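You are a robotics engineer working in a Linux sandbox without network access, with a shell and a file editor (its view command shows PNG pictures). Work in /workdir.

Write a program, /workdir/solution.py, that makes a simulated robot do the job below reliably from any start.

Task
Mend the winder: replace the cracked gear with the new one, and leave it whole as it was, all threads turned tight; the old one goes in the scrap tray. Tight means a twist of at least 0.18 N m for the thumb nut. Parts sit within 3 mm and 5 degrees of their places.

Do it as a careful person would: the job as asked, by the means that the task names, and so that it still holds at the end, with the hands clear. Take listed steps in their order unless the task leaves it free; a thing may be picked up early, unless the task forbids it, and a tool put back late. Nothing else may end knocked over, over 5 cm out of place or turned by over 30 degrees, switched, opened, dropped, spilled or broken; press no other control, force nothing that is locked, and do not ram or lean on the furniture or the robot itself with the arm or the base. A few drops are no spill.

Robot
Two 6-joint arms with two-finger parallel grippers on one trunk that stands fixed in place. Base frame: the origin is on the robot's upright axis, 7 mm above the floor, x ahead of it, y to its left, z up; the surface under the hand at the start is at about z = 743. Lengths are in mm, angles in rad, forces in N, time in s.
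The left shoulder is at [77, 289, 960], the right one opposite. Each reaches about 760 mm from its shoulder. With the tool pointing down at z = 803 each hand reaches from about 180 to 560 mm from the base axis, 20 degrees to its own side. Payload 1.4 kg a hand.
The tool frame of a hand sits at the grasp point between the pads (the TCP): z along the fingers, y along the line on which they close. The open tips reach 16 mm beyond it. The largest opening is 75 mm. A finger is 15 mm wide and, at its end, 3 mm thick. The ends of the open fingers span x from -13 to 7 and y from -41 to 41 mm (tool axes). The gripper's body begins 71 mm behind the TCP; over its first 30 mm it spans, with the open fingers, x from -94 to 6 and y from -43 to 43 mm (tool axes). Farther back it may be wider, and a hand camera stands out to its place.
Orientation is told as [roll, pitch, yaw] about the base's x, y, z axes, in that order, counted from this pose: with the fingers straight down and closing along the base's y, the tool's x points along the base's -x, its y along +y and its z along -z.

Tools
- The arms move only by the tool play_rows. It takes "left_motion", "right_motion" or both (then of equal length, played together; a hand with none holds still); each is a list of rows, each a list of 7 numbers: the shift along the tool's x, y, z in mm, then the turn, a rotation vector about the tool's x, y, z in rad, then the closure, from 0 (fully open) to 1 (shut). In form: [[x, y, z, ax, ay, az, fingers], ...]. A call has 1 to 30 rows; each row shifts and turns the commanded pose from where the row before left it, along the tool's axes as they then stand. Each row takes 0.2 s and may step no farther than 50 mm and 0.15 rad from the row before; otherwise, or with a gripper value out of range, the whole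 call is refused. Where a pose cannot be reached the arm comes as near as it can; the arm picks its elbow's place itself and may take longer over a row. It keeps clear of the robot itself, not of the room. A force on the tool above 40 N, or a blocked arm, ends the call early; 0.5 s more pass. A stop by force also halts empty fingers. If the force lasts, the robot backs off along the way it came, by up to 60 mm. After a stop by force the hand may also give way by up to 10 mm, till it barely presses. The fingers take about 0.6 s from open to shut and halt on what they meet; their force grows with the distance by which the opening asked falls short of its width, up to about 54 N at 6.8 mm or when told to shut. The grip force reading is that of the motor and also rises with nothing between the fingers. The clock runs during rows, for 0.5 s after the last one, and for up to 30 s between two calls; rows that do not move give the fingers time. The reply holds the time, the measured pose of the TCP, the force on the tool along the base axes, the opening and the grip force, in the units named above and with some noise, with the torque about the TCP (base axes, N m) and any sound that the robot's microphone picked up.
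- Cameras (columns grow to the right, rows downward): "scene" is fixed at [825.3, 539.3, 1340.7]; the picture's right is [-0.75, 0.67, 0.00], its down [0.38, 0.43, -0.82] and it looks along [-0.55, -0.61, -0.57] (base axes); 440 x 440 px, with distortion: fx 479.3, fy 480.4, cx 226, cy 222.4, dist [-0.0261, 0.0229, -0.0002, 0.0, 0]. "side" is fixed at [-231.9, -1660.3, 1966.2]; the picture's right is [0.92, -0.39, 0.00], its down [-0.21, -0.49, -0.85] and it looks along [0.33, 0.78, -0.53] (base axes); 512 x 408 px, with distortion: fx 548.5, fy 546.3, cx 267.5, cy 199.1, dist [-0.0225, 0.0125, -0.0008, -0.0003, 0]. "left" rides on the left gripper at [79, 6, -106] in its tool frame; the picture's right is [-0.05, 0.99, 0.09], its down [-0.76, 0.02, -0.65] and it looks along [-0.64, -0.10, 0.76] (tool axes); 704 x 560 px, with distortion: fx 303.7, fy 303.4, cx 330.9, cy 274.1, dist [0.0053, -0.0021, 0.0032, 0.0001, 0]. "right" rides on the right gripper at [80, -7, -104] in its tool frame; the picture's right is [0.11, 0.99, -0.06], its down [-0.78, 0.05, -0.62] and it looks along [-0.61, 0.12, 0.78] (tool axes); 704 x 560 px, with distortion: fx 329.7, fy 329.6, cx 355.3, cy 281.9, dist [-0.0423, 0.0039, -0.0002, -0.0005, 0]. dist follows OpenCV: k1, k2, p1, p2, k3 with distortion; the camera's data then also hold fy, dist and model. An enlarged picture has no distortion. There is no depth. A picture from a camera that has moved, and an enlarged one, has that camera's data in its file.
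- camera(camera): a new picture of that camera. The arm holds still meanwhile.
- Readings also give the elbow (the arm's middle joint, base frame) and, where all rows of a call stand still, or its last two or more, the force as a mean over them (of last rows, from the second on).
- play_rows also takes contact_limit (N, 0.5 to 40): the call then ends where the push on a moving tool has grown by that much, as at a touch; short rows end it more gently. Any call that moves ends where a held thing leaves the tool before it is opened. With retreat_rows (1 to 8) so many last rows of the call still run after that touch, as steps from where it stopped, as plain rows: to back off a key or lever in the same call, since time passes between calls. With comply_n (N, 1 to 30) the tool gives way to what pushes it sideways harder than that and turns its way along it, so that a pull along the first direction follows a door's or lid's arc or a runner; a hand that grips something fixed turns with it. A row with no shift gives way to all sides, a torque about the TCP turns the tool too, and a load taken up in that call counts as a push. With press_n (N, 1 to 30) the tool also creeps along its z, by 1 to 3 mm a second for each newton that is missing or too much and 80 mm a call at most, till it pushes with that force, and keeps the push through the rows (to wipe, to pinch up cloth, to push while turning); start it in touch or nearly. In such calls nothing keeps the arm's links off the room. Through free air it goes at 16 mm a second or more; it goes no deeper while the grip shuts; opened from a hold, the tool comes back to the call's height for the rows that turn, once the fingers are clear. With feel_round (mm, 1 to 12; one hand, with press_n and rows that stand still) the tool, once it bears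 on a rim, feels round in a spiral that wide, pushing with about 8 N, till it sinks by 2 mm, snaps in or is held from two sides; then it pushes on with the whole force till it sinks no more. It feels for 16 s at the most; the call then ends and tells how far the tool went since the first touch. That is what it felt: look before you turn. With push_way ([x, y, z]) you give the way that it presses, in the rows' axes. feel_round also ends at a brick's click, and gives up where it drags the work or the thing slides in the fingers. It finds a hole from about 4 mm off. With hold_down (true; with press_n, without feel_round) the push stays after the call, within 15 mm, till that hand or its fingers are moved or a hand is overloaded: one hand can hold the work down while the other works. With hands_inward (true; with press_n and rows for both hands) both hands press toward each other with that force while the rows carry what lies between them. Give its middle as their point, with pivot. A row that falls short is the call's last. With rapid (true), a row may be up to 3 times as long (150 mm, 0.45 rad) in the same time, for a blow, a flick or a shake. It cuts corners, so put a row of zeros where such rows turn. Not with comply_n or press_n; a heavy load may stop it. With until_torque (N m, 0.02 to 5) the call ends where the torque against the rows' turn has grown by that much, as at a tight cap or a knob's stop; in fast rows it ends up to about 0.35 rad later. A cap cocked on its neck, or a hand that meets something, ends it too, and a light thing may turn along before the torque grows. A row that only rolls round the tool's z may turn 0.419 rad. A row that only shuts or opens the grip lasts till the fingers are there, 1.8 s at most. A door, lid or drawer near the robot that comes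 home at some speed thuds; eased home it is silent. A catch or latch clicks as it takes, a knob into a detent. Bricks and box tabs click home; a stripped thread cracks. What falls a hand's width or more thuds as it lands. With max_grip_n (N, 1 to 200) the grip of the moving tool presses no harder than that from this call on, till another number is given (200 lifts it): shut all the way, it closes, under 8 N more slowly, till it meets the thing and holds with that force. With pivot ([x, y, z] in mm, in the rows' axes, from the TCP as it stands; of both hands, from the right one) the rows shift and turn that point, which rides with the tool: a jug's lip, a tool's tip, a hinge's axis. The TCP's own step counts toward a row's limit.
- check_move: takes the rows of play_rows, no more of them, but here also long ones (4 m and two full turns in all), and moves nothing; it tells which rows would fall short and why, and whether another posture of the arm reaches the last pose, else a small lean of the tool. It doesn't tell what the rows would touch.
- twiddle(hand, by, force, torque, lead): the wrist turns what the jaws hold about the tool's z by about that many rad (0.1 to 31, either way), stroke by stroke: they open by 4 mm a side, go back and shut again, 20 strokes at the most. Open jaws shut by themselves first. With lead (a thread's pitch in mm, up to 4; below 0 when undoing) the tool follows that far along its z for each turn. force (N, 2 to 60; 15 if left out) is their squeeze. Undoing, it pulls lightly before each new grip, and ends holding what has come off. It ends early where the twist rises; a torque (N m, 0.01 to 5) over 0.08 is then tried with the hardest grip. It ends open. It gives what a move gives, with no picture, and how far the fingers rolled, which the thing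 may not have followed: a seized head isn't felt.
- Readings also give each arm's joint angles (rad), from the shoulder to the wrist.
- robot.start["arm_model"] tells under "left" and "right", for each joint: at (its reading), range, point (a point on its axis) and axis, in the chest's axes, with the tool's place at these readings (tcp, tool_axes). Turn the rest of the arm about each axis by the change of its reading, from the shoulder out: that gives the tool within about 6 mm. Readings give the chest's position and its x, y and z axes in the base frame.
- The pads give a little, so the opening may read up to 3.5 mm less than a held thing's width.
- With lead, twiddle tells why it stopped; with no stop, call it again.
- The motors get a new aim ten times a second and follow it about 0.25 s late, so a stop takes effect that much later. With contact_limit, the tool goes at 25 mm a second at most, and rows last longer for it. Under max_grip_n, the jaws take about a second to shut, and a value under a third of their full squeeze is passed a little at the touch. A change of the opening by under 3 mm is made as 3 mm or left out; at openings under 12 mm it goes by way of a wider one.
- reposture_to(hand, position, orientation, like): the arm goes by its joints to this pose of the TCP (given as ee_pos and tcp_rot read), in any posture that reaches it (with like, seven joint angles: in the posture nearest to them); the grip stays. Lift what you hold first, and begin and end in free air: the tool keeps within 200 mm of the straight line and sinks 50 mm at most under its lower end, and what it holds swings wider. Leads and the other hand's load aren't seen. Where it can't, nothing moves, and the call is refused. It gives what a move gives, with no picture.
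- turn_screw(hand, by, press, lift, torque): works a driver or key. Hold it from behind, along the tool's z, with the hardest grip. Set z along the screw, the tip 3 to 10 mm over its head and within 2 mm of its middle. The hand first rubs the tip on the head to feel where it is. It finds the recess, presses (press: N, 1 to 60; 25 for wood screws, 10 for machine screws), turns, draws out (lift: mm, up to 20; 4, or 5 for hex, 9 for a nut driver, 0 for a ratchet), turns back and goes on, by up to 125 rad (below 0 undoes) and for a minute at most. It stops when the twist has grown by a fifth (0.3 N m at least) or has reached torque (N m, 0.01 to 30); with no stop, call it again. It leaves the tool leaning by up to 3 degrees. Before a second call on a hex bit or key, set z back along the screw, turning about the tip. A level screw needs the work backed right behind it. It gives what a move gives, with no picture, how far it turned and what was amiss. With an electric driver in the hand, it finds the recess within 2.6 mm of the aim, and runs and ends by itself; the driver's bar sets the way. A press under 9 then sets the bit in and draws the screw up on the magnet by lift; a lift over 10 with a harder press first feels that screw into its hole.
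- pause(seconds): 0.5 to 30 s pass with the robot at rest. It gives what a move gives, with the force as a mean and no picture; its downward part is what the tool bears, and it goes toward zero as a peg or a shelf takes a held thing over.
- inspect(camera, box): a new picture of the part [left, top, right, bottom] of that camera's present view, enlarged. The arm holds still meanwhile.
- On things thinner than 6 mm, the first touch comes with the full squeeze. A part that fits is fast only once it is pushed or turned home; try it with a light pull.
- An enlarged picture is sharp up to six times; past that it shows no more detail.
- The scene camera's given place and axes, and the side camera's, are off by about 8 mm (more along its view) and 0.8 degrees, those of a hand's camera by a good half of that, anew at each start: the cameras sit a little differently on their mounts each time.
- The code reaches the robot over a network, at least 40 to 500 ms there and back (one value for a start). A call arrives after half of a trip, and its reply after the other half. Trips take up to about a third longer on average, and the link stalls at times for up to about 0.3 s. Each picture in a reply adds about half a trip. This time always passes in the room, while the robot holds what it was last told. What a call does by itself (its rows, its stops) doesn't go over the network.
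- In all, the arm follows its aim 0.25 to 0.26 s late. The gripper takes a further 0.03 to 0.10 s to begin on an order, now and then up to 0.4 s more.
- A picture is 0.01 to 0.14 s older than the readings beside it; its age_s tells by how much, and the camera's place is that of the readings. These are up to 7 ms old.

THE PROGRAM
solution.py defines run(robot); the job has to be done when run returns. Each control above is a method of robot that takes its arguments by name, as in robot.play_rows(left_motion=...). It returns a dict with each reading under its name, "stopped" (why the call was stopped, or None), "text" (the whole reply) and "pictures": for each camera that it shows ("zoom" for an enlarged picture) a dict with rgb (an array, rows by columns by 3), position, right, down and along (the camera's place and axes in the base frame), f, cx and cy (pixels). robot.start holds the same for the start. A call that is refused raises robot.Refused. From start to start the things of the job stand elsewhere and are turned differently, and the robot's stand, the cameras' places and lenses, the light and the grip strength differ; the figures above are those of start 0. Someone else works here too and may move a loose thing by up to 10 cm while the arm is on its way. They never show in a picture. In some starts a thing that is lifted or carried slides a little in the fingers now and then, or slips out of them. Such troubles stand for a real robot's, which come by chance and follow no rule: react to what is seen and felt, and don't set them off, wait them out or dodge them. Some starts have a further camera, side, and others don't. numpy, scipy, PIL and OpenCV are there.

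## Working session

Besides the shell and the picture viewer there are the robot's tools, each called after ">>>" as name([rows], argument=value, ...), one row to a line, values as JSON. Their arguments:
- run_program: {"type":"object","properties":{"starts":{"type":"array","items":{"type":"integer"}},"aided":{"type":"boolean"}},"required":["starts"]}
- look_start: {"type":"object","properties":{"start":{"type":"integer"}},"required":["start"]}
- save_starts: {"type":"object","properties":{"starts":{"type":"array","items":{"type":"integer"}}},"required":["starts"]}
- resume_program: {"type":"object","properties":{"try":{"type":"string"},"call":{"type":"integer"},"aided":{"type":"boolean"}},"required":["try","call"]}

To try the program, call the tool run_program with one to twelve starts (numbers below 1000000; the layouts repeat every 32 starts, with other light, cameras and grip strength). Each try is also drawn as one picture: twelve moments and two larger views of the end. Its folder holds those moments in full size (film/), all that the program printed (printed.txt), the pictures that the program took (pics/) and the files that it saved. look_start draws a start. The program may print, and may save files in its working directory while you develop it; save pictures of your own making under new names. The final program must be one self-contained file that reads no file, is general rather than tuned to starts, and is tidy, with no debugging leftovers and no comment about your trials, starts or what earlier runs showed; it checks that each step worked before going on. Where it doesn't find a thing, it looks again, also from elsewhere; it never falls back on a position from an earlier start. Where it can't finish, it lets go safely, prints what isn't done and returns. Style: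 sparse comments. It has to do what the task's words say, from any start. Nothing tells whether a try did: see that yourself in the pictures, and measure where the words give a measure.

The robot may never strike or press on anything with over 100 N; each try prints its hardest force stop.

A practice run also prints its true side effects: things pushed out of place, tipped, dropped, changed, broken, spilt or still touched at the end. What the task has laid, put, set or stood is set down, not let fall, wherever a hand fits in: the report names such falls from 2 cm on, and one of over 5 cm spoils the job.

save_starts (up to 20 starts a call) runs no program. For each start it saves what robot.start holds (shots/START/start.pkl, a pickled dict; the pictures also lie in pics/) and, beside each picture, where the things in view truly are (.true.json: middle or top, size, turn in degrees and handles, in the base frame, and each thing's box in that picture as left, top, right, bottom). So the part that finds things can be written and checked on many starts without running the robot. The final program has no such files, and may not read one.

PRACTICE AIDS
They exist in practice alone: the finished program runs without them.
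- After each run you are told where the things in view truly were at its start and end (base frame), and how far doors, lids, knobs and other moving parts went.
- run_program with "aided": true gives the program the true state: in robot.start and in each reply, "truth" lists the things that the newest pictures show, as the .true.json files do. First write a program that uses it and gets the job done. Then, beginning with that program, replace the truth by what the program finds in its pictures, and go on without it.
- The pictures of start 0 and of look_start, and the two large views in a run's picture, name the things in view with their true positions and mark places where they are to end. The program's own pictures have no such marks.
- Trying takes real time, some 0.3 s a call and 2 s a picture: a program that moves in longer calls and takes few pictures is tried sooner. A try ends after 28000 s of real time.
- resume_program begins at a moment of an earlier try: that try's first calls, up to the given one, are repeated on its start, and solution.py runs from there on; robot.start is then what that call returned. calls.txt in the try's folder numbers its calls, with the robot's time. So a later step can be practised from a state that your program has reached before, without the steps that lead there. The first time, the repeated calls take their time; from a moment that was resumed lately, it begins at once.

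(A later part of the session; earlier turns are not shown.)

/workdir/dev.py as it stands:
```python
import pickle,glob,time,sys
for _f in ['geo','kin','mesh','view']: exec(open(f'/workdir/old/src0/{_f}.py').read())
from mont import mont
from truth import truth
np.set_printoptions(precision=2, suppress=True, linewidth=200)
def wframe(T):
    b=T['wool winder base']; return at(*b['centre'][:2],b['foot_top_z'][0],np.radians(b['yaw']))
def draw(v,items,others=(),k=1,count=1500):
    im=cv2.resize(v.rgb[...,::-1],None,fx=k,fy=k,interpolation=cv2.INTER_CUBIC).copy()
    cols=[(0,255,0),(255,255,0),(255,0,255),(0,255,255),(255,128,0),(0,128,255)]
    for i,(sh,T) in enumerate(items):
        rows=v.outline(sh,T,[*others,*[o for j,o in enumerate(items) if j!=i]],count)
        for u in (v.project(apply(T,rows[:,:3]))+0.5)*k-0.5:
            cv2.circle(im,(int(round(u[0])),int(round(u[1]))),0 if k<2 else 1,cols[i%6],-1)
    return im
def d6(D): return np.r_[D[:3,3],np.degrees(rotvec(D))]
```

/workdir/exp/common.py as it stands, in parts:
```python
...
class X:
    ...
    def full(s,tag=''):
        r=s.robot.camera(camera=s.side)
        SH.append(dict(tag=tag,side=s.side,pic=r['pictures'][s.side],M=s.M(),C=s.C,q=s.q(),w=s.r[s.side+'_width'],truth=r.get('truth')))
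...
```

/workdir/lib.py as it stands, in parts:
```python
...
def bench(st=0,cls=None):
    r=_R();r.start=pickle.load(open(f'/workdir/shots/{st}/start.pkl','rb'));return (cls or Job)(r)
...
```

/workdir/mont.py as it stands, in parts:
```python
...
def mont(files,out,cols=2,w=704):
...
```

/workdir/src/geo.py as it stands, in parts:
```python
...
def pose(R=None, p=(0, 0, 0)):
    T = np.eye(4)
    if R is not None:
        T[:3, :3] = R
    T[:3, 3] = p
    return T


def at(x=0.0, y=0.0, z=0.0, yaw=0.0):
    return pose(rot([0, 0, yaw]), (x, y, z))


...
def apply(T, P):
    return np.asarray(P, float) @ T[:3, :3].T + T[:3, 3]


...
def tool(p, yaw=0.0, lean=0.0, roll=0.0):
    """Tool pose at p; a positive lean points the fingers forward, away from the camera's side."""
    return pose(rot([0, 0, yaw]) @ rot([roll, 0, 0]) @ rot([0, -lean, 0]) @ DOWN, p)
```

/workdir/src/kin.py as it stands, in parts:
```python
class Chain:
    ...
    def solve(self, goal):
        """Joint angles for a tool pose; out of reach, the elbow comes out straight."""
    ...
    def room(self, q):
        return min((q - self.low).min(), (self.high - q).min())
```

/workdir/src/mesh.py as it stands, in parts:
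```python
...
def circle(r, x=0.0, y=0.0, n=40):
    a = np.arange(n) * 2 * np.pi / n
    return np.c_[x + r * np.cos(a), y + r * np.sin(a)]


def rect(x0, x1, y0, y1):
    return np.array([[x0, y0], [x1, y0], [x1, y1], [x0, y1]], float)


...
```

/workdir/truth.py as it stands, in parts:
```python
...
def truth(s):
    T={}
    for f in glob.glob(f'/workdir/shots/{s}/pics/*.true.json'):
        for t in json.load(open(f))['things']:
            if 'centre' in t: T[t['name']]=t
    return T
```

```bash
cd /workdir && cat src/hand.py src/things.py src/sight.py
```

```text
FRICTION = np.array([6, 26, 19, 18, 20, 13]) * 1e-3
STIFFNESS = np.array([80, 80, 80, 10, 10, 10]) * 1e3
PLAY = np.array([4, 2, 2, 3, 3, 2]) * 1e-3


class Trouble(Exception):
    pass


class Hand:
    """An arm that learns its own friction and, from pictures, how far its readings are off."""

    def __init__(self, robot, side):
        self.robot, self.side, self.reply = robot, side, robot.start
        self.chain = Chain(robot.start, side)
        self.aim, self.adrift = read_pose(robot.start, side), False
        self.q = self.chain.solve(self.aim)
        self.lens = robot.start["pictures"][side]
        self.mount = self.told_mount = inv(self.aim) @ View(self.lens).pose
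        self.closure, self.held, self.grip = 0.0, None, None
        self.friction, self.bias = FRICTION.copy(), np.zeros(6)
        # Joint offsets, sag of the three bends, place of the arm's foot, and play that changes on the way.
        self.errors = np.zeros(21)
        self.cov = np.diag(np.r_[[0.04] * 6, [0.02] * 3, 12, 12, 12, 0.006, 0.006, 0.03, PLAY] ** 2)

    def reading(self, name):
        return np.array(self.reply[f"{self.side}_{name}"])

    def model(self, q, errors):
        frames = self.chain.frames(q)
        weight = apply(frames[-1], self.chain.wrist)
        levers = np.array([(weight - T[:3, 3]) @ frames[0][:3, 0] for T in frames[1:4]]) / 400
        bent = q + errors[:6] + errors[15:] + np.r_[0, errors[6:9] * levers, 0, 0]
        return nudge(self.chain.forward(bent), errors[9:15], self.chain.foot)

    @property
    def pose(self):
        return self.model(self.q, self.errors)

    @property
    def camera(self):
        return self.pose @ self.mount

    def joints(self, goal, rounds=4):
        q = self.chain.solve(goal)
        for _ in range(rounds):
            q = self.chain.solve(goal @ inv(self.model(q, self.errors)) @ self.chain.forward(q))
        return q

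    def slopes(self, arm):
        now = self.pose @ arm
        return np.array([gap(self.model(self.q, self.errors + d) @ arm, now) for d in 1e-4 * np.eye(21)]).T / 1e-4

    def doubt(self, point):
        J = self.slopes(inv(self.pose) @ pose(p=point))
        return np.sqrt(np.diag(J @ self.cov @ J.T))

    def calibrate(self, seen, point, spread):
        arm, prior = inv(seen) @ pose(p=point), self.errors
        self.cov[15:, 15:] += np.diag(PLAY ** 2 / 4)
        for _ in range(2):
            J = self.slopes(arm)
            gain = self.cov @ J.T @ np.linalg.inv(J @ self.cov @ J.T + np.diag(spread ** 2))
            self.errors = prior + gain @ (gap(seen @ arm, self.pose @ arm) + J @ (self.errors - prior))
        self.cov -= gain @ J @ self.cov

    def moved_to(self, reading):
        q = self.chain.solve(reading)
        kept = np.exp(-np.sum((q - self.q) ** 2) / 0.15)
        fade = np.r_[np.ones(15), np.full(6, kept)]
        self.q, self.errors, self.cov = q, self.errors * fade, self.cov * np.outer(fade, fade)
        self.cov[15:, 15:] += np.diag(PLAY ** 2 * (1 - kept ** 2))
        if self.held:
            self.held.pose = self.pose @ self.grip

    def call(self, control, **arguments):
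        self.reply = getattr(self.robot, control)(**arguments)
        self.moved_to(read_pose(self.reply, self.side))

    def picture(self, point=None, radius=None):
        if point is None:
            view = View(self.robot.camera(camera=self.side)["pictures"][self.side])
        else:
            p, size = apply(inv(self.camera), point), np.array(self.lens["rgb"].shape[1::-1])
            scale = self.lens["f"] / max(p[2], 30)
            half = size / 2 * np.clip(2 * radius * scale / size[1], 1 / 6, 1)
            middle = np.clip(p[:2] * scale + (self.lens["cx"], self.lens["cy"]), half, size - half)
            box = [int(v) for v in (*(middle - half), *(middle + half))]
            view = View(self.robot.inspect(camera=self.side, box=box)["pictures"]["zoom"])
        self.moved_to(view.pose @ inv(self.told_mount))
        return view

    def play(self, qs, **options):
        """Commands these joint angles, a row each. Tells whether all of them ran."""
        rows = []
        for q in qs:
            goal = self.chain.forward(np.clip(q, self.chain.low, self.chain.high))
            for T in line(self.aim, goal, 48, 0.148):
                step = inv(self.aim) @ T
                shift, turn = step[:3, 3].round(1), rotvec(step).round(4)
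                self.aim = self.aim @ pose(rot(turn), shift)
                rows.append([float(v) for v in (*shift, *turn, self.closure)])
        for k in range(0, len(rows), 30):
            self.call("play_rows", **{self.side + "_motion": rows[k:k + 30]}, **options)
            if self.reply["stopped"] or "out of reach" in self.reply["text"]:
                self.aim, self.adrift = read_pose(self.reply, self.side), True
                return False
        return True

    def regain_aim(self):
        """After a stop the commanded pose is known only roughly; a move to a stated pose fixes it."""
        self.aim, self.adrift = read_pose(self.reply, self.side), False
        self.call("reposture_to", hand=self.side, position=self.reading("ee_pos").tolist(),
                  orientation=self.reading("tcp_rot").tolist(), like=self.reading("joint angles").tolist())

    def lead(self, way, pull=0.0):
        """How far the command has to lead the joints for them to move that way, pulling up with this force."""
        pull += self.held.weight if self.held else 0
        return self.bias + way * self.friction + self.chain.jacobian(self.q)[2] * pull / STIFFNESS

    def feel_friction(self):
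        middle, down, lags = self.q, np.array([1, 1, 1, -1, 1, 1]), []
        for way in (down, -down) * 2:
            path = np.linspace(self.q + way * self.friction, middle + way * (self.friction + 0.035), 9)
            self.play([*path, path[-1]])
            lags.append(path[-1] - self.q)
        self.bias = np.mean(lags, 0)
        self.friction = np.mean(np.abs(lags - self.bias), 0)
        self.relax()

    def relax(self):
        return self.play([self.q + self.bias])

    def arrive(self, rows, q, way, learn):
        """Plays the rows, then eases off. In free air, what is missing corrects the friction's figures."""
        done = self.play(rows + [rows[-1]] * 2 + [q + self.lead(0)] * 2)
        log("   arrive", self.held and self.held.name, way.round(1), ((q - self.q) * 1e3).round(), self.reading("ft_force"))
        if done and learn:
            short = np.clip(q - self.q, -0.012, 0.012) * (np.abs(way) == 1)
            self.bias = self.bias + 0.35 * short
            self.friction = np.clip(self.friction + 0.35 * way * short, 0.3 * FRICTION, 2.5 * FRICTION)
        return done

    def follow(self, poses, learn=False, pull=0.0):
        """Moves through the poses, each joint's command leading by what its friction holds it back."""
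        qs = np.array([self.q] + [self.joints(T) for T in poses])
        k = np.arange(len(poses))
        ways = np.clip((qs[np.minimum(k + 2, len(poses))] - qs[np.maximum(k - 1, 0)]) / 0.006, -1, 1)
        return self.arrive(list(qs[1:] + self.lead(ways, pull)), qs[-1], ways[-1], learn)

    def glide(self, goal, pace=5.0, **how):
        return self.follow(line(self.pose, goal, pace), **how)

    def settle(self, goal, rise, learn=True):
        """Comes down on the goal from above, each joint from a known side. Returns what is missing."""
        q, top = self.joints(goal), self.joints(at(z=rise) @ goal)
        way = np.where(q - self.joints(at(z=8) @ goal) < -0.002, -1, 1)
        slack = way * np.maximum(0, 0.014 - way * (q - top))
        n = int(rise / 5) + 2
        rows = [self.q + (top - self.q) * k + self.lead(np.clip((top - self.q) / 0.006, -1, 1)) for k in (0.5, 1)]
        rows += [top - slack + self.lead(-way)] * 2 + [top - slack + self.lead(way)]
        rows += [self.joints(at(z=rise * k / n) @ goal) + self.lead(way) for k in range(n, -1, -1)]
        self.arrive(rows, q, way, learn)
        return gap(goal, self.pose)

    def open(self, width):
        self.closure = float(np.clip(1 - width / 75, 0, 1))
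        self.play([self.q + self.bias] * 4)

    def shut(self, force):
        self.closure = 1.0
        self.play([self.q + self.bias] * 8, max_grip_n=force)
        return float(self.reading("width"))


class Thing:
    """A thing on the bench. Seat: its place on the winder; depth: how far it is lifted to come free;
    width and pinch: how wide it is where it is held, and the height of the fingertips on it."""

    def __init__(self, name, shape, seat=None, depth=0, width=0, pinch=0, period=2 * np.pi, seated=True):
        self.name, self.shape, self.seat, self.depth = name, shape, seat, depth
        self.width, self.pinch, self.period = width, pinch, period
        self.seated = seated and seat is not None
        self.pose, self.weight = None, 0.0
        self.low, self.high = np.min([s.low for s in shape], 0), np.max([s.high for s in shape], 0)
        self.radius = np.linalg.norm(self.high - self.low) / 2
        self.points = surface(shape, 6)

    @property
    def middle(self):
        return apply(self.pose, (self.low + self.high) / 2)


def surface(shape, spacing):
    """Points along all edges of a shape."""
    ends = np.concatenate([s.edges[:, :2] for s in shape])
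    P = np.concatenate([np.linspace(a, b, int(np.linalg.norm(b - a) / spacing) + 2) for a, b in ends])
    return P[np.unique(np.round(2 * P / spacing), axis=0, return_index=True)[1]]


@lru_cache(None)
def hand_points(opening):
    body = [prism(rect(x, x + 26, -y, y), -130, -56) for x in range(-96, 0, 26) for y in (25, 50, 72)]
    camera = [prism(rect(8, 104, -y, y), -135, -88) for y in (10, 28)]
    return np.r_[surface(finger_shape(opening)[:2], 3), surface(body + camera, 8)]


class Terrain:
    """Heights of the things on the table, each grown sideways by a margin."""

    def __init__(self, things, table, margin):
        self.grid = np.full((900, 500), table, np.float32)
        blocks = [apply(t.pose, s.edges[:, 0]) for t in things for s in t.shape if len(s.faces)]
        for P in sorted(blocks, key=lambda P: P[:, 2].max()):
            cv2.fillConvexPoly(self.grid, cv2.convexHull(self.cells(P)), float(P[:, 2].max()))
        size = 2 * round(margin / 2) + 1
        self.grid = cv2.dilate(self.grid, cv2.getStructuringElement(cv2.MORPH_ELLIPSE, (size, size)))

    @staticmethod
    def cells(P):
        return np.clip(np.round((P[..., :2] + (0, 900)) / 2), 0, (499, 899)).astype(np.int32)

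    def depth(self, P):
        """How far the points have to rise to be clear."""
        u, v = self.cells(P).T
        return float(np.max(self.grid[v, u] - P[:, 2]))


GOOD = 0.45


class Sight:
    """What is known of the things on the bench, kept up to date from the hands' cameras."""

    def __init__(self, robot):
        self.robot = robot
        self.hands = [Hand(robot, side) for side in ("left", "right")]
        self.base = Thing("winder", base_shape(), at())
        self.wheel = Thing("large gear", wheel_shape(), at(WHEEL_X, 0, 20))
        self.old = Thing("cracked gear", gear_shape(), at(GEAR_X, 0, 20), 32, 21, 12.5, np.pi)
        self.new = Thing("new gear", gear_shape(), at(GEAR_X, 0, 20), 32, 21, 12.5, np.pi, seated=False)
        self.bridge = Thing("bridge", bridge_shape(), at(0, 0, 33), 20, 38, 1.0)
        self.nut = Thing("thumb nut", nut_shape(), at(STUD_X, 0, 41), 10, 27, 5, 0)
        self.crank = Thing("crank", crank_shape(), at(WHEEL_X, 0, 42), 11, 30, 2.5)
        self.cone = Thing("cone", cone_shape(), at(GEAR_X, 0, 42), 11, 39, 45, np.pi)
        self.tray = Thing("scrap tray", tray_shape())
        self.leaflet = Thing("leaflet", leaflet_shape())
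        self.things = [self.base, self.wheel, self.old, self.new, self.bridge, self.nut, self.crank, self.cone,
                       self.tray, self.leaflet]

    @property
    def table(self):
        return self.base.pose[2, 3]

    def known(self, *but):
        return [t for t in self.things if t.pose is not None and t not in but]

    def move_winder(self, T):
        for thing in self.things[::-1]:
            if thing.seated:
                thing.pose = T @ (thing.seat if thing.pose is None else inv(self.base.pose) @ thing.pose)

    def hiders(self, hand, *but):
        eye = inv(hand.camera)
        return [(finger_shape(float(hand.reading("width"))), inv(hand.mount)),
                *[(t.shape, eye @ t.pose) for t in self.known(self.leaflet, *but)]]

    def check_mount(self, hand):
        """Finds where the camera truly sits, from how it sees the fingers."""
        hand.open(38)
        view = hand.picture(apply(hand.pose, (-10, 0, 0)), 45)
        shape, told = finger_shape(float(hand.reading("width"))), inv(hand.told_mount)
        guesses = []
        for z in (-12, -6, 0, 6, 12):
            T = at(z=z) @ told
            guesses.append(Guess(shape, view.slide([(shape, T)], 90)[1] @ T, [5, 5, 7, 0.004, 0.004, 0.004], told))
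            refine(view, guesses[-1:], np.eye(3))
        best = max(guesses, key=lambda g: g.score)
        if best.score < GOOD:
            raise Trouble(f"the {hand.side} camera doesn't show the fingers")
        hand.mount = inv(best.pose)

    def match_winder(self, hand, view, point):
        """The best fit of the winder near where it is expected: score, shift, its spread, and the parts' fits."""
        eye, doubt = inv(hand.camera), hand.doubt(point)
        pivot = apply(eye, point)
        parts = [t for t in self.known() if t.seated]
        hiders = self.hiders(hand, *parts)
        reach = int(np.clip((5 + 3 * doubt[:3].max()) * view.f / pivot[2], 12, 240))
        twist = min(doubt[3:].max(), 0.05)
        best = None
        for turn in (0, twist, -twist, 2 * twist, -2 * twist):
            start = nudge(np.eye(4), np.r_[0, 0, 0, turn * unit(pivot)], pivot)
            start = view.slide([(t.shape, start @ eye @ t.pose) for t in parts], reach, hiders, 3 + reach // 100)[1] @ start
            guesses = {t: Guess(t.shape, start @ eye @ t.pose, self.seat_slack(t)) for t in parts}
            shift, spread = refine(view, list(guesses.values()), eye[:3, :3], hiders, 2 * doubt + ([3] * 3 + [0.01] * 3),
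                                   pivot, (16, 12, 6, 3) if reach > 60 else (10, 6, 3))
            score = sum(g.score * g.count for g in guesses.values()) / (sum(g.count for g in guesses.values()) + 30)
            if best is None or score > best[0]:
                best = score, shift @ start, spread, guesses
            if score > GOOD + 0.08:
                break
        return best

    def seat_slack(self, thing):
        if thing is self.base:
            return [1e-5] * 6
        return [0.3, 0.3, 4 if thing is self.nut else 0.1, 0.002, 0.002, 0.003 if thing is self.bridge else 0.03]

    def sight_winder(self, hand, view, point):
        score, shift, spread, guesses = self.match_winder(hand, view, point)
        if score < GOOD:
            return False
        camera = hand.camera @ inv(shift)
        hand.calibrate(camera @ inv(hand.mount), point, np.hypot(spread, [0.15] * 3 + [0.002] * 3))
        for thing, guess in guesses.items():
            if guess.score > GOOD and guess.count > 60 and thing in (self.wheel, self.old, self.new, self.crank, self.cone):
                thing.pose = thing.pose @ at(yaw=yaw_of(inv(thing.pose) @ camera @ guess.pose))
        return True

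    def match(self, hand, view, thing, starts, reach):
        """The best fit of one thing within reach, in mm, of any of the given poses: score and pose."""
        eye = inv(hand.camera)
        hiders = self.hiders(hand, thing)
        if thing is hand.held:
            across = hand.pose[:3, 1] * [1, 1, 0]
            axes, about = rot([0, 0, np.arctan2(-across[0], across[1])]), apply(inv(hand.grip), (0, 0, 10))
            slack = [3, 0.7, 2, 0.02, 0.06, 0.02 if thing is self.bridge else 0.1]
        else:
            axes, about, slack = np.eye(3), (0, 0, 0), [reach, reach, 2, 0.01, 0.01, 0.2]
        tried = []
        for T in starts:
            T = eye @ T
            score, shift = view.slide([(thing.shape, T)], int(min(reach * view.f / max(T[2, 3], 50), 300)), hiders)
            tried.append((score, Guess(thing.shape, shift @ T, slack, T, about)))
        guesses = [g for _, g in sorted(tried, key=lambda t: -t[0])[:4]] + [Guess(thing.shape, eye @ starts[0], slack, None, about)]
        for guess in guesses:
            refine(view, [guess], eye[:3, :3] @ axes, hiders)
        best = max(guesses, key=lambda g: g.score * g.count / (g.count + 10))
        return best.score * best.count / (best.count + 10), hand.camera @ best.pose

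    def look(self, hand, thing, point=None, radius=None, reach=8):
        """Takes a close picture and updates the hand and the thing from it. Tells whether the thing was seen."""
        point = thing.middle if point is None else point
        near = np.all(np.abs(apply(inv(self.base.pose), point)[:2]) < (125, 70))
        view = hand.picture(point, radius or max(thing.radius + 10, 70 if near else 40))
        if near and not self.sight_winder(hand, view, point):
            return False
        if thing is self.base:
            return True
        if thing is hand.held:
            thing.pose = hand.pose @ hand.grip
        score, T = self.match(hand, view, thing, [thing.pose], reach)
        if score > GOOD and not thing.seated:
            thing.pose = T
            if thing is hand.held:
                hand.grip = inv(hand.pose) @ T
        return score > GOOD
```

```bash
cd /workdir && cat src/plan.py src/job.py src/dev.py exp/e7.py exp/e8.py
```

```text
Plan = namedtuple("Plan", "cost hand grasp goal")


def grasp_on(thing, yaw, lean):
    G = tool((0, 0, 0), yaw, lean)
    pad, tips = apply(G, (-2.5, 0, 11)), apply(G, [(-7.2, 0, 16), (5.1, 0, 16)])
    return at(-pad[0], -pad[1], thing.pinch - tips[:, 2].min()) @ G


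def strain(hand, T, rise):
    """How awkward a tool pose is for the arm; infinite if it can't rise that far from there."""
    cost = 0.0
    for z in (rise, 0):
        q = hand.joints(at(z=z) @ T, 1)
        room = hand.chain.room(q)
        if room < 0.08:
            return np.inf
        cost += 0.015 / room + 0.06 * q[5] ** 2 + 0.15 * q[4] ** 2
    return cost


class Planner(Sight):
    def opening(self, thing):
        return min(75, thing.width + 24)

    def grasps(self, thing):
        yaws = (0, np.pi) if thing is self.bridge else np.arange(24) * np.pi / 12
        return [(2 * (lean - 0.3) ** 2, grasp_on(thing, yaw, lean)) for yaw in yaws for lean in np.arange(-1, 6) * 0.15]

    def options(self, thing, T, choices=None):
        """The ways to hold the thing at this pose, the easiest first."""
        others = Terrain(self.known(thing), self.table, 6)
        own = Terrain([thing], -np.inf, 2)
        P = hand_points(self.opening(thing))
        rise = thing.high[2] - thing.pinch + 15 if thing.depth < 20 else thing.depth + 15
        found = []
        for cost, hand, grasp, _ in choices or [Plan(c, h, G, None) for c, G in self.grasps(thing) for h in self.hands]:
            cost += strain(hand, T @ grasp, rise)
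            if cost < np.inf and others.depth(apply(T @ grasp, P)) < 1 and own.depth(apply(thing.pose @ grasp, P)) < 0:
                found.append(Plan(cost, hand, grasp, T))
        return sorted(found, key=lambda p: p.cost)

    def direct(self, thing, start, goals):
        choices = self.options(thing, start)
        plans = [p for goal in goals for p in self.options(thing, goal, choices)] if choices else []
        return min(plans, key=lambda p: p.cost, default=None)

    def seats(self, thing):
        turns = np.arange(0, 2 * np.pi - 0.01, thing.period or np.pi / 3)
        return [self.base.pose @ thing.seat @ at(yaw=turn) for turn in turns]

    def tray_places(self):
        return [self.tray.pose @ at(z=TRAY_FLOOR, yaw=k * np.pi / 4) for k in range(8)]

    def clear_table(self):
        """The cells of the terrain's grid where the table is bare."""
        v, u = np.mgrid[:900, :500]
        x, y, _ = apply(inv(self.base.pose), np.dstack([2 * u, 2 * v - 900, 0 * u])).transpose(2, 0, 1)
        return (y > -160) & (y < 95) & (np.abs(x) < 320)

    def headroom(self, thing):
        """How high a parked thing may stand on each cell without being in the way later."""
        later = [(t, self.direct(t, t.pose, self.seats(t))) for t in (self.new, self.old, self.bridge, self.nut, self.crank)
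                 if t is not thing and (t.seated or t is self.new)]
        P = [apply(p.goal @ p.grasp, hand_points(60)) for _, p in later if p]
        P += [apply(t.pose @ p.grasp, hand_points(60)) for t, p in later if p]
        if self.bridge.seated and self.old.seated and thing is not self.bridge:
            for plan in islice(self.spots(self.bridge), 1):
                P += [apply(plan.goal @ plan.grasp, hand_points(60)), apply(plan.goal, self.bridge.points)]
        P = np.concatenate(P or [np.zeros((1, 3))])
        bare = self.clear_table() & (Terrain(self.known(thing), self.table, 0).grid < self.table + 1)
        roof = np.where(bare, 200, 0).astype(np.float32)
        np.minimum.at(roof, tuple(Terrain.cells(P).T[::-1]), P[:, 2] - self.table - 10)
        return cv2.erode(roof, cv2.getStructuringElement(cv2.MORPH_ELLIPSE, (13, 13)))

    def spots(self, thing, near=None):
        """Plans to stand the thing on the table, the better ones first."""
        roof, choices = self.headroom(thing), self.options(thing, thing.pose)[:8]
        room = cv2.distanceTransform((roof > thing.high[2]).astype(np.uint8), cv2.DIST_L2, 3) * 2
        terrain, P = Terrain(self.known(thing), self.table, 10), hand_points(self.opening(thing))
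        near = thing.pose[:3, 3] if near is None else near
        places = apply(self.base.pose, [(x, y, 0) for x in range(-360, 361, 15) for y in range(-200, 100, 10)])
        found = []
        for yaw in yaw_of(self.base.pose) + np.arange(24) * np.pi / 12:
            u, v = np.moveaxis(Terrain.cells(places[:, None] + apply(at(yaw=yaw), thing.points[::3])), 2, 0)
            for place, free in zip(places, room[v, u].min(1)):
                if free > 0:
                    cost = np.linalg.norm((place - near)[:2]) / 500 + 3 / (free + 5) + 0.1 * wrap(yaw - yaw_of(thing.pose)) ** 2
                    found.append((cost, at(*place, yaw)))
        found.sort(key=lambda f: f[0])
        for k in range(0, len(found), 150):
            plans = [Plan(cost + c + strain(hand, goal @ grasp, 60), hand, grasp, goal)
                     for cost, goal in found[k:k + 150] for c, hand, grasp, _ in choices
                     if terrain.depth(apply(goal @ grasp, P)) < 0]
            yield from sorted([p for p in plans if p.cost < np.inf], key=lambda p: p.cost)[:3]

    def travel(self, hand, goal, clearance=8):
        """Takes the hand and its load over all that is in the way, to just above the goal."""
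        terrain = Terrain(self.known(hand.held), self.table, 16)
        P = np.r_[hand_points(round(float(hand.reading("width")))), hand_points(0)]
        if hand.held:
            P = np.r_[P, apply(hand.grip, hand.held.points)]

        def lifted(T):
            for _ in range(20):
                T = at(z=max(0, terrain.depth(apply(T, P)) + clearance)) @ T
                q = hand.joints(T, 2)
                if hand.chain.room(q) > 0.04:
                    return T
                T = nudge(T, np.r_[0, 0, 0, rot([0, 0, q[0]]) @ (0, -0.05, 0)])
            raise Trouble(f"the {hand.side} arm can't reach far enough")

        start, end = lifted(hand.pose), lifted(goal)
        if hand.adrift:
            hand.follow(line(hand.pose, at(z=15) @ start, 12))
            hand.regain_aim()
        a, b = hand.joints(start), hand.joints(end)
        n = int(np.max(np.abs(b - a) / (0.055, 0.06, 0.08, 0.1, 0.1, 0.11))) + 2
        across = [hand.model(q, hand.errors) for q in np.linspace(a, b, n + 1)]
        tops = maximum_filter1d([T[2, 3] + terrain.depth(apply(T, P)) + clearance + 4 for T in across], 3)
        across = [lifted(at(z=max(0, z - T[2, 3])) @ T) for z, T in zip(tops, across)]
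        return hand.follow(line(hand.pose, across[0], 12) + across + line(across[-1], end, 12))


PITCH = 1.25


class Job(Planner):
    def rest(self, hand):
        side = np.sign(hand.chain.foot[1])
        goal = tool((290, 370 * side, self.table + 200), 0.3 * side, 0.15)
        if np.linalg.norm(gap(goal, hand.pose)[:3]) > 40:
            self.travel(hand, goal)

    def use(self, hand):
        for other in self.hands:
            if other is not hand:
                self.rest(other)

    def reach_for(self, hand, thing, grasp):
        self.use(hand)
        hand.closure = 1 - self.opening(thing) / 75
        self.travel(hand, thing.pose @ grasp)
        if not self.look(hand, thing) and not thing.seated:
            raise Trouble(f"the {thing.name} isn't seen")
        rise = gap(hand.pose, thing.pose @ grasp)[2]
        for _ in range(4):
            hand.settle(thing.pose @ grasp, rise)
            self.look(hand, thing)
            miss = gap(thing.pose @ grasp, hand.pose)
            log("reach miss", miss * DEG)
            if np.linalg.norm(miss[:2]) < 1.5 and abs(miss[2]) < 1.2:
                break

    def take(self, hand, thing, force=35):
        width = hand.shut(force)
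        log("width", width)
        if not -6 < width - thing.width < 4:
            raise Trouble(f"the fingers missed the {thing.name}")
        hand.held, hand.grip, thing.seated = thing, inv(hand.pose) @ thing.pose, False

    def lift(self, hand, height):
        goal = at(z=height) @ hand.pose
        for pull in (0, 4, 10, 18, 26):
            hand.glide(goal, 4, pull=pull)
            log("lift", pull, gap(goal, hand.pose) * DEG)
            if gap(goal, hand.pose)[2] < 12:
                break
        self.look(hand, hand.held)

    def release(self, hand):
        thing = hand.held
        hand.relax()
        hand.held = None
        hand.open(self.opening(thing))

    def set_down(self, hand, goal):
        thing = hand.held
        self.travel(hand, goal @ inv(hand.grip))
        self.look(hand, thing)
        miss = hand.settle(at(z=-4) @ goal @ inv(hand.grip), gap(thing.pose, goal)[2] + 4, learn=False)
        log("set down miss", miss * DEG)
        self.release(hand)
        thing.pose = at(*thing.pose[:3, 3], yaw_of(thing.pose))
        self.travel(hand, hand.pose)
        self.look(hand, thing)

    def park(self, thing):
        plan = next(self.spots(thing))
        self.reach_for(plan.hand, thing, plan.grasp)
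        self.take(plan.hand, thing)
        self.lift(plan.hand, thing.depth + 16)
        self.set_down(plan.hand, plan.goal)

    def turn_nut(self, hand, angle, pull=0.0):
        start, axis = hand.pose, self.nut.pose[:3, 3]
        step = np.array([0, 0, PITCH / (2 * np.pi), 0, 0, 1])
        hand.follow([nudge(start, a * step, axis) for a in np.linspace(0, angle, int(abs(angle) / 0.11) + 2)[1:]], pull=pull)
        return gap(hand.pose, start)

    def regrip_nut(self, hand, grasp, start, end):
        hand.open(52)
        hand.follow([self.nut.pose @ at(yaw=a) @ grasp for a in np.linspace(start, end, int(abs(end - start) / 0.12) + 2)[1:]])


import pickle, time, os
np.set_printoptions(precision=2, suppress=True, linewidth=200)
DEG = np.array([1, 1, 1, 57.3, 57.3, 57.3])
LOG = open('log.txt', 'w')
ST = dict(call=0, truth={}, t0=time.time())
def log(*a): print(f"[{ST['call']}]", *a, file=LOG, flush=True)
def d6(D): return np.r_[D[:3, 3], np.degrees(rotvec(D))]
NAMES = {'winder': 'wool winder base', 'bridge': 'gear bridge', 'cone': 'winding cone'}
class Spy:
    def __init__(s, r):
        s.r = r; s.start = r.start; s.Refused = r.Refused; s.note(r.start)
    def note(s, rep):
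        for t in rep.get('truth') or []:
            if 'centre' in t: ST['truth'][t['name']] = dict(t, call=ST['call'])
    def __getattr__(s, name):
        def f(**k):
            ST['call'] += 1
            rep = getattr(s.r, name)(**k); s.note(rep)
            for p in (rep.get('pictures') or {}).values(): ST['pic'] = p
            extra = [l for l in rep['text'].split('\n') if l and not l.startswith(('t:', 'left_', 'right_', 'chest', 'left joints allow', 'right joints allow'))]
            if extra and name not in ('inspect', 'camera'): log('   TEXT', name, extra)
            return rep
        return f
def true_pose(name):
    t = ST['truth'][NAMES.get(name, name)]
    return at(*t['centre'][:2], t['foot_top_z'][0], np.radians(t['yaw']))
def true_str(name):
    t = ST['truth'].get(NAMES.get(name, name))
    return '' if not t or t['call'] != ST['call'] else f"TRUE {t['centre'][:2]} {t['foot_top_z'][0]} yaw {t['yaw']} tilt {t['tilt']}"
def pstr(T): return f"{T[:3, 3].round(1)} yaw {np.degrees(yaw_of(T)):.1f} tilt {np.degrees(tilt_of(T)):.1f}"
def snap(job, hand, tag=''):
    with open('snaps.pkl', 'ab') as f:
        pickle.dump(dict(call=ST['call'], tag=tag, side=hand.side, camera=hand.camera, mount=hand.mount, width=float(hand.reading('width')),
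                         q=hand.q, errors=hand.errors, cov=hand.cov, held=hand.held and hand.held.name, grip=hand.grip,
                         poses={t.name: t.pose for t in job.known()}, seated=[t.name for t in job.known() if t.seated],
                         truth={k: v for k, v in ST['truth'].items()}), f)
def wrap_method(cls, name, after):
    old = getattr(cls, name)
    def f(self, *a, **k):
        r = old(self, *a, **k); after(self, r, *a, **k); return r
    setattr(cls, name, f)
def _look(self, r, hand, thing, *a, **k):
    snap(self, hand, thing.name)
    log('LOOK', hand.side, thing.name, r, ST.pop('w', ''), ST.pop('m', ''), pstr(thing.pose), true_str(thing.name))
wrap_method(Sight, 'look', _look)
def _mw(self, r, hand, view, point):
    c = hand.camera
    ST['w'] = f"W {r[0]:.2f} {(gap(c @ inv(r[1]) @ inv(c) @ pose(p=point), pose(p=point)) * DEG).round(1)}"
wrap_method(Sight, 'match_winder', _mw)
def _m(self, r, hand, view, thing, starts, *a, **k): ST['m'] = f"M {r[0]:.2f} {(gap(r[1], starts[0]) * DEG).round(1)}"
wrap_method(Sight, 'match', _m)
wrap_method(Hand, 'settle', lambda self, r, *a, **k: log('  settle', self.side, (r * DEG).round(1), 'fr', (self.friction * 1e3).round(), 'b', (self.bias * 1e3).round(), 'F', self.reading('ft_force')))
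def aided_survey(job):
    job.move_winder(true_pose('winder'))
    job.new.pose, job.tray.pose = true_pose('new gear'), true_pose('scrap tray')
    job.leaflet.pose = true_pose('leaflet') @ at(y=-97)
    for hand in job.hands:
        job.check_mount(hand); hand.open(75)
        job.look(hand, job.base)
def checkpoint(job, tag):
    st = dict(call=ST['call'], truth=ST['truth'], extra={k: v for k, v in job.__dict__.items() if isinstance(v, (np.ndarray, float, int))},
              hands=[{k: (v.name if k == 'held' and v else v) for k, v in h.__dict__.items() if k not in ('robot', 'reply', 'chain', 'lens')} for h in job.hands],
              chains=[h.chain.__dict__ for h in job.hands], lens=[{k: v for k, v in h.lens.items() if k != 'rgb'} for h in job.hands],
              things={t.name: (t.pose, t.seated) for t in job.things})
    pickle.dump(st, open(f"ck_{ST['call']}.pkl", 'wb')); log('CHECKPOINT', tag, round(time.time() - ST['t0']))
def resume(robot):
    import base64, zlib
    st = pickle.loads(zlib.decompress(base64.b64decode(STATE))); ST['call'], ST['truth'] = st['call'], st['truth']
    def init(self, robot, side):
        i = side == 'right'; self.__dict__.update(st['hands'][i]); self.robot, self.reply = robot, robot.start
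        self.chain = Chain.__new__(Chain); self.chain.__dict__.update(st['chains'][i]); self.lens = dict(st['lens'][i], rgb=np.zeros((560, 704, 3)))
    Hand.__init__ = init
    job = Job(Spy(robot)); job.__dict__.update(st['extra'])
    rep = job.robot.pause(seconds=0.5)
    for t in job.things:
        t.pose, t.seated = st['things'][t.name]
        for h in job.hands:
            h.reply = rep
            if h.held == t.name: h.held = t
    return job
def tour(job, hand, thing, point, radius, poses):
    job.use(hand)
    for T in poses:
        job.travel(hand, T); job.look(hand, thing, point); 
        hand.picture(point, radius); snap(job, hand, 'close ' + thing.name)
def run(robot):
    job = Job(Spy(robot)); aided_survey(job)
    job.park(job.cone); job.park(job.crank); checkpoint(job, 'crank off')
    nut = job.nut
    plan = job.options(nut, nut.pose)[0]; hand = plan.hand
    job.reach_for(hand, nut, at(yaw=-0.8) @ plan.grasp)
    for k in range(45):
        hand.shut(30)
        d = job.turn_nut(hand, 1.6)
        A = hand.pose; hand.glide(at(z=12) @ A, 4); up = gap(hand.pose, A)
        log('stroke', k, d * DEG, 'up', up * DEG, hand.reading('width'))
        if up[2] > 4: break
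        nut.pose = at(z=PITCH * 1.6 / 6.283) @ nut.pose
        job.regrip_nut(hand, plan.grasp, .8, -.8)
        if k % 4 == 3: job.look(hand, nut)
    hand.held, hand.grip, nut.seated = nut, inv(A) @ nut.pose, False
    job.lift(hand, 15); checkpoint(job, 'nut off')
    hand.picture(apply(job.base.pose, (STUD_X, 0, 55)), 30); snap(job, hand, 'close stud')
    job.set_down(hand, job.base.pose @ at(-160, -20, 0, -0.6))
    W = job.base.pose; y = yaw_of(W) + np.pi / 2
    tour(job, hand, job.base, apply(W, (STUD_X, 0, 45)), 25, [tool(apply(W, (-102, 20, 90)), y - .5, .55)])
    checkpoint(job, 'nut parked')
    job.park(job.bridge); checkpoint(job, 'bridge parked')
    plan = job.direct(job.old, job.old.pose, job.tray_places())
    job.reach_for(plan.hand, job.old, plan.grasp)
    plan.hand.picture(job.old.middle, 30); snap(job, plan.hand, 'close old')
    job.take(plan.hand, job.old); job.lift(plan.hand, 48)
    job.set_down(plan.hand, plan.goal); checkpoint(job, 'scrapped')
    job.look(plan.hand, job.tray)
    tour(job, job.hands[1], job.base, apply(W, (75, 0, 35)), 40, [tool(apply(W, (70, 20, 90)), y + .2, .55), tool(apply(W, (70, 0, 100)), y + .9, .2)])
    checkpoint(job, 'end')
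def run(robot):
    job = resume(robot); hand = job.hands[0]; nut = job.nut
    W = job.base.pose; y = yaw_of(W) + np.pi / 2
    hand.glide(at(z=50) @ hand.pose)
    for h in job.hands:
        h.feel_friction(); log(h.side, h.friction * 1e3, h.bias * 1e3)
    job.set_down(hand, job.base.pose @ at(-170, 55, 0, -1.0))
    checkpoint(job, 'nut parked')
    job.park(job.bridge); checkpoint(job, 'bridge parked')
    plan = job.direct(job.old, job.old.pose, job.tray_places())
    job.reach_for(plan.hand, job.old, plan.grasp)
    plan.hand.picture(job.old.middle, 30); snap(job, plan.hand, 'close old')
    job.take(plan.hand, job.old); job.lift(plan.hand, 48)
    job.set_down(plan.hand, plan.goal); checkpoint(job, 'scrapped')
    job.look(plan.hand, job.tray)
    tour(job, job.hands[1], job.base, apply(W, (75, 0, 35)), 40, [tool(apply(W, (70, 20, 110)), y + .1, .45), tool(apply(W, (70, 0, 120)), y + .9, .2)])
    checkpoint(job, 'end')
```

```bash
cd /workdir && cat lib.py show.py ck.py truth.py mont.py py; ls runs exp; cat exp/ortho.py; ./py - <<'E'
from truth import truth
for t in truth(0): print(t)
E
```

```text
import pickle,glob,time,sys,os
for _f in ['geo','kin','mesh','view','shapes','hand','things','sight','plan','job']:
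    if os.path.exists(f'/workdir/src/{_f}.py'): exec(compile(open(f'/workdir/src/{_f}.py').read(),f'/workdir/src/{_f}.py','exec'))
from mont import mont
from truth import truth
np.set_printoptions(precision=2, suppress=True, linewidth=200)
def wframe(T):
    b=T['wool winder base']; return at(*b['centre'][:2],b['foot_top_z'][0],np.radians(b['yaw']))
def draw(v,items,others=(),k=1,count=1000):
    im=cv2.resize(v.rgb[...,::-1],None,fx=k,fy=k,interpolation=cv2.INTER_CUBIC).copy()
    cols=[(0,255,0),(255,255,0),(255,0,255),(0,255,255),(255,128,0),(0,128,255)]
    for i,(sh,T) in enumerate(items):
        rows=v.outline(sh,T,[*others,*[o for j,o in enumerate(items) if j!=i]],count)
        for u in (v.project(apply(T,rows[:,:3]))+0.5)*k-0.5:
            cv2.circle(im,(int(round(u[0])),int(round(u[1]))),0 if k<2 else 1,cols[i%6],-1)
    return im
def d6(D): return np.r_[D[:3,3],np.degrees(rotvec(D))]
import json
from PIL import Image
def rundir(n,st=None):
    return sorted(glob.glob(f'/workdir/runs/{int(n):03d}_*' if st is None else f'/workdir/runs/{int(n):03d}_start{st}'))[0]
def snaps(d):
    out=[]
    with open(d+'/snaps.pkl','rb') as f:
        while True:
            try: out.append(pickle.load(f))
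            except EOFError: return out
def loadpic(d,call):
    C=[int(l.split()[0]) for l in open(d+'/calls.txt') if l.split()[-1] in('inspect','camera')]
    F=sorted([f for f in glob.glob(d+'/pics/*.png') if not os.path.basename(f).startswith('000')],key=lambda f:int(os.path.basename(f).split('_')[0]))
    f=F[C.index(call)-len(C)];p=json.load(open(f[:-3]+'json'));p['rgb']=np.array(Image.open(f).convert('RGB'));return p
class _R: pass
def bench(st=0,cls=None):
    r=_R();r.start=pickle.load(open(f'/workdir/shots/{st}/start.pkl','rb'));return (cls or Job)(r)
def restore(B,s):
    h=B.hands[s['side']=='right']
    for o in B.hands: o.held=None
    h.mount,h.q,h.errors,h.cov,h.grip=s['mount'],s['q'],s['errors'].copy(),s['cov'].copy(),s['grip'];h.reply={h.side+'_width':s['width']}
    for t in B.things:
        t.pose=s['poses'].get(t.name);t.seated=t.name in s['seated']
        if t.name==s['held']: h.held=t
    return h
def overlay(d,s,B,k=1):
    v=View(loadpic(d,s['call']));eye=inv(s['camera'])
    items=[(t.shape,eye@s['poses'][t.name]) for t in B.things if t.name in s['poses'] and any(x.drawn for x in t.shape)]+[(finger_shape(s['width']),inv(s['mount']))]
    im=draw(v,items,k=k,count=250);cv2.putText(im,f"{s['call']} {s['tag']}",(5,20),0,.7,(0,255,255),2);return im
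# show.py run[:start] cols width [raw] calls...  -> /tmp/m.png
from lib import *
a=sys.argv[1:];d=rundir(*a[0].split(':'));raw='raw' in a;calls=[int(x) for x in a[3:] if x!='raw'];B=bench()
S={s['call']:s for s in snaps(d)} if not raw or not calls else {}
def plain(c):
    im=loadpic(d,c)['rgb'][...,::-1].copy();cv2.putText(im,str(c),(5,20),0,.7,(0,255,255),2);return im
mont([plain(c) if raw or c not in S else overlay(d,S[c],B) for c in calls or S],'/tmp/m.png',int(a[1]),int(a[2]))
# ck.py run[:start] call -> /tmp/state.py
from lib import *
import base64,zlib
open('/tmp/state.py','w').write('STATE=%r\n'%base64.b64encode(zlib.compress(open(rundir(*sys.argv[1].split(':'))+f'/ck_{sys.argv[2]}.pkl','rb').read())))
import json,glob,numpy as np
def truth(s):
    T={}
    for f in glob.glob(f'/workdir/shots/{s}/pics/*.true.json'):
        for t in json.load(open(f))['things']:
            if 'centre' in t: T[t['name']]=t
    return T
import sys,cv2,numpy as np
def mont(files,out,cols=2,w=704):
    ims=[]
    for f in files:
        im=cv2.imread(f) if isinstance(f,str) else f
        im=cv2.resize(im,(w,int(im.shape[0]*w/im.shape[1])),interpolation=cv2.INTER_AREA if im.shape[1]>w else cv2.INTER_CUBIC)
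        if isinstance(f,str): cv2.putText(im,f.split('/')[-1][:-4],(4,14),0,0.5,(0,255,255),1)
        ims.append(im)
    h=max(i.shape[0] for i in ims)
    rows=(len(ims)+cols-1)//cols
    M=np.zeros((rows*h,cols*w,3),np.uint8)
    for k,i in enumerate(ims): M[k//cols*h:k//cols*h+i.shape[0],k%cols*w:(k%cols+1)*w]=i
    cv2.imwrite(out,M)
if __name__=='__main__':
    mont(sys.argv[4:],sys.argv[1],int(sys.argv[2]),int(sys.argv[3]))
#!/bin/bash
OMP_NUM_THREADS=1 OPENBLAS_NUM_THREADS=1 PYTHONPATH=/workdir:$PYTHONPATH exec python3 "$@"
exp:
common.py
e1.py
e10.py
e2.py
e3.py
e4.py
e5.py
e6.py
e7.py
e8.py
e9.py
fit_arm.py
fit_fingers.py
fit_parts.py
ortho.py
t_sight.py

runs:
002_start0
003_start0
004_start0
005_start0
005_start14
006_start0
006_start14
007_start0
008_start0
009_start0
010_start0
011_start0
012_start0
013_start0
014_start0
from lib import *
ims=[]
for st in range(16):
    B=bench(st);T=truth(st);W=wframe(T);B.move_winder(W);row=[]
    for h in B.hands:
        v=View(B.robot.start['pictures'][h.side]);ok=B.sight_winder(h,v,B.base.middle)
        y,x=np.mgrid[220:-240:-2,-440:440:2]
        uv=v.project(apply(inv(h.camera)@W,np.dstack([x,y,0*x]))).astype(np.float32)
        im=cv2.remap(v.rgb,uv[...,0],uv[...,1],cv2.INTER_LINEAR)[...,::-1].copy()
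        cv2.putText(im,f'{st} {h.side} {ok}',(5,20),0,.6,(0,255,255),2)
        for yy in(-100,-150,-200): cv2.line(im,(210,(220-yy)//2),(230,(220-yy)//2),(0,255,0))
        ims.append(im)
mont(ims,'/tmp/m.png',4,440)
wool winder base
large gear
new gear
gear bridge
crank
winding cone
thumb nut
cracked gear
scrap tray
leaflet
pen cap
felt pen
thread take-up lever
```

View /workdir/start0/pics/000_scene.png

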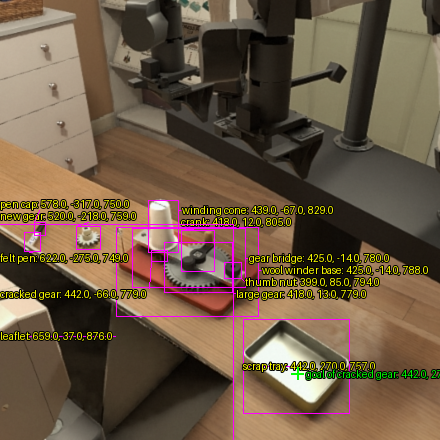

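View /workdir/start0/pics/000_right.png

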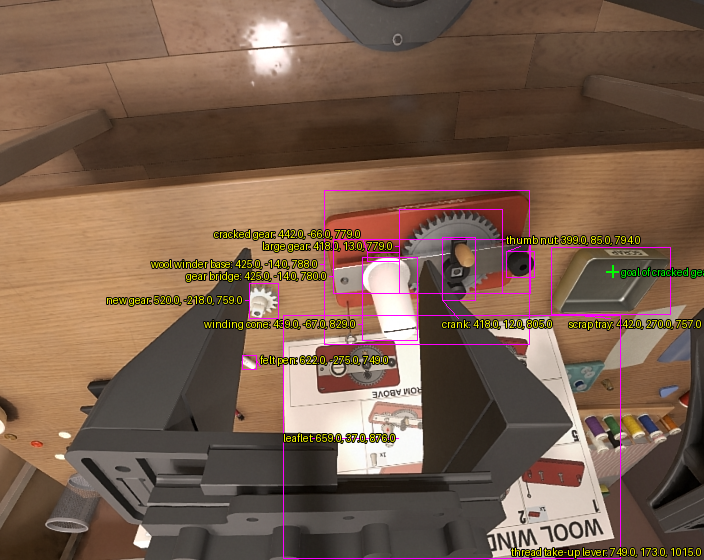

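```bash
cd /workdir && cat > /tmp/a.py <<'E'
from lib import *
ims=[]
for st in range(16):
    T=truth(st);im=np.full((450,600,3),255,np.uint8)
    P=lambda p:(int(300-p[1]/2),int(440-p[0]/2))
    for n,t in T.items():
        s=t['size'];R=apply(at(*t['centre'][:2],0,np.radians(t['yaw'])),np.c_[rect(-s[0]/2,s[0]/2,-s[1]/2,s[1]/2),np.zeros(4)])
        if n in('wool winder base','new gear','scrap tray','leaflet','felt pen') or n not in truth(0) or 'lever' in n:
            cv2.polylines(im,[np.array([P(p) for p in R])],True,(0,0,200) if 'base' in n else (0,0,0),2);cv2.putText(im,n[:8],P(t['centre']),0,.6,(200,0,0),2)
    B=bench(st)
    for h in B.hands: cv2.circle(im,P(h.chain.foot),8,(0,150,0),-1);cv2.circle(im,P(h.pose[:3,3]),8,(0,150,0),2)
    cv2.putText(im,str(st),(5,30),0,1,(0,0,0),2);cv2.rectangle(im,(0,0),(599,449),(0,0,0));ims.append(im)
mont(ims,'/tmp/m.png',4,400)
h=B.hands[0];print(h.chain.foot,h.chain.low,h.chain.high,h.q)
for z in(900,950,1000,1050):
    print(z,[(r,round(h.chain.room(h.chain.solve(tool((h.chain.foot[0]+r,h.chain.foot[1],z),0,l))),2)) for l in(0,) for r in range(100,500,50)])
print(truth(0)['leaflet'],truth(0)['wool winder base'])
E
./py /tmp/a.py
```

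```text
Traceback (most recent call last):
  File "/tmp/a.py", line 7, in <module>
    s=t['size'];R=apply(at(*t['centre'][:2],0,np.radians(t['yaw'])),np.c_[rect(-s[0]/2,s[0]/2,-s[1]/2,s[1]/2),np.zeros(4)])
      ~^^^^^^^^
KeyError: 'size'
```

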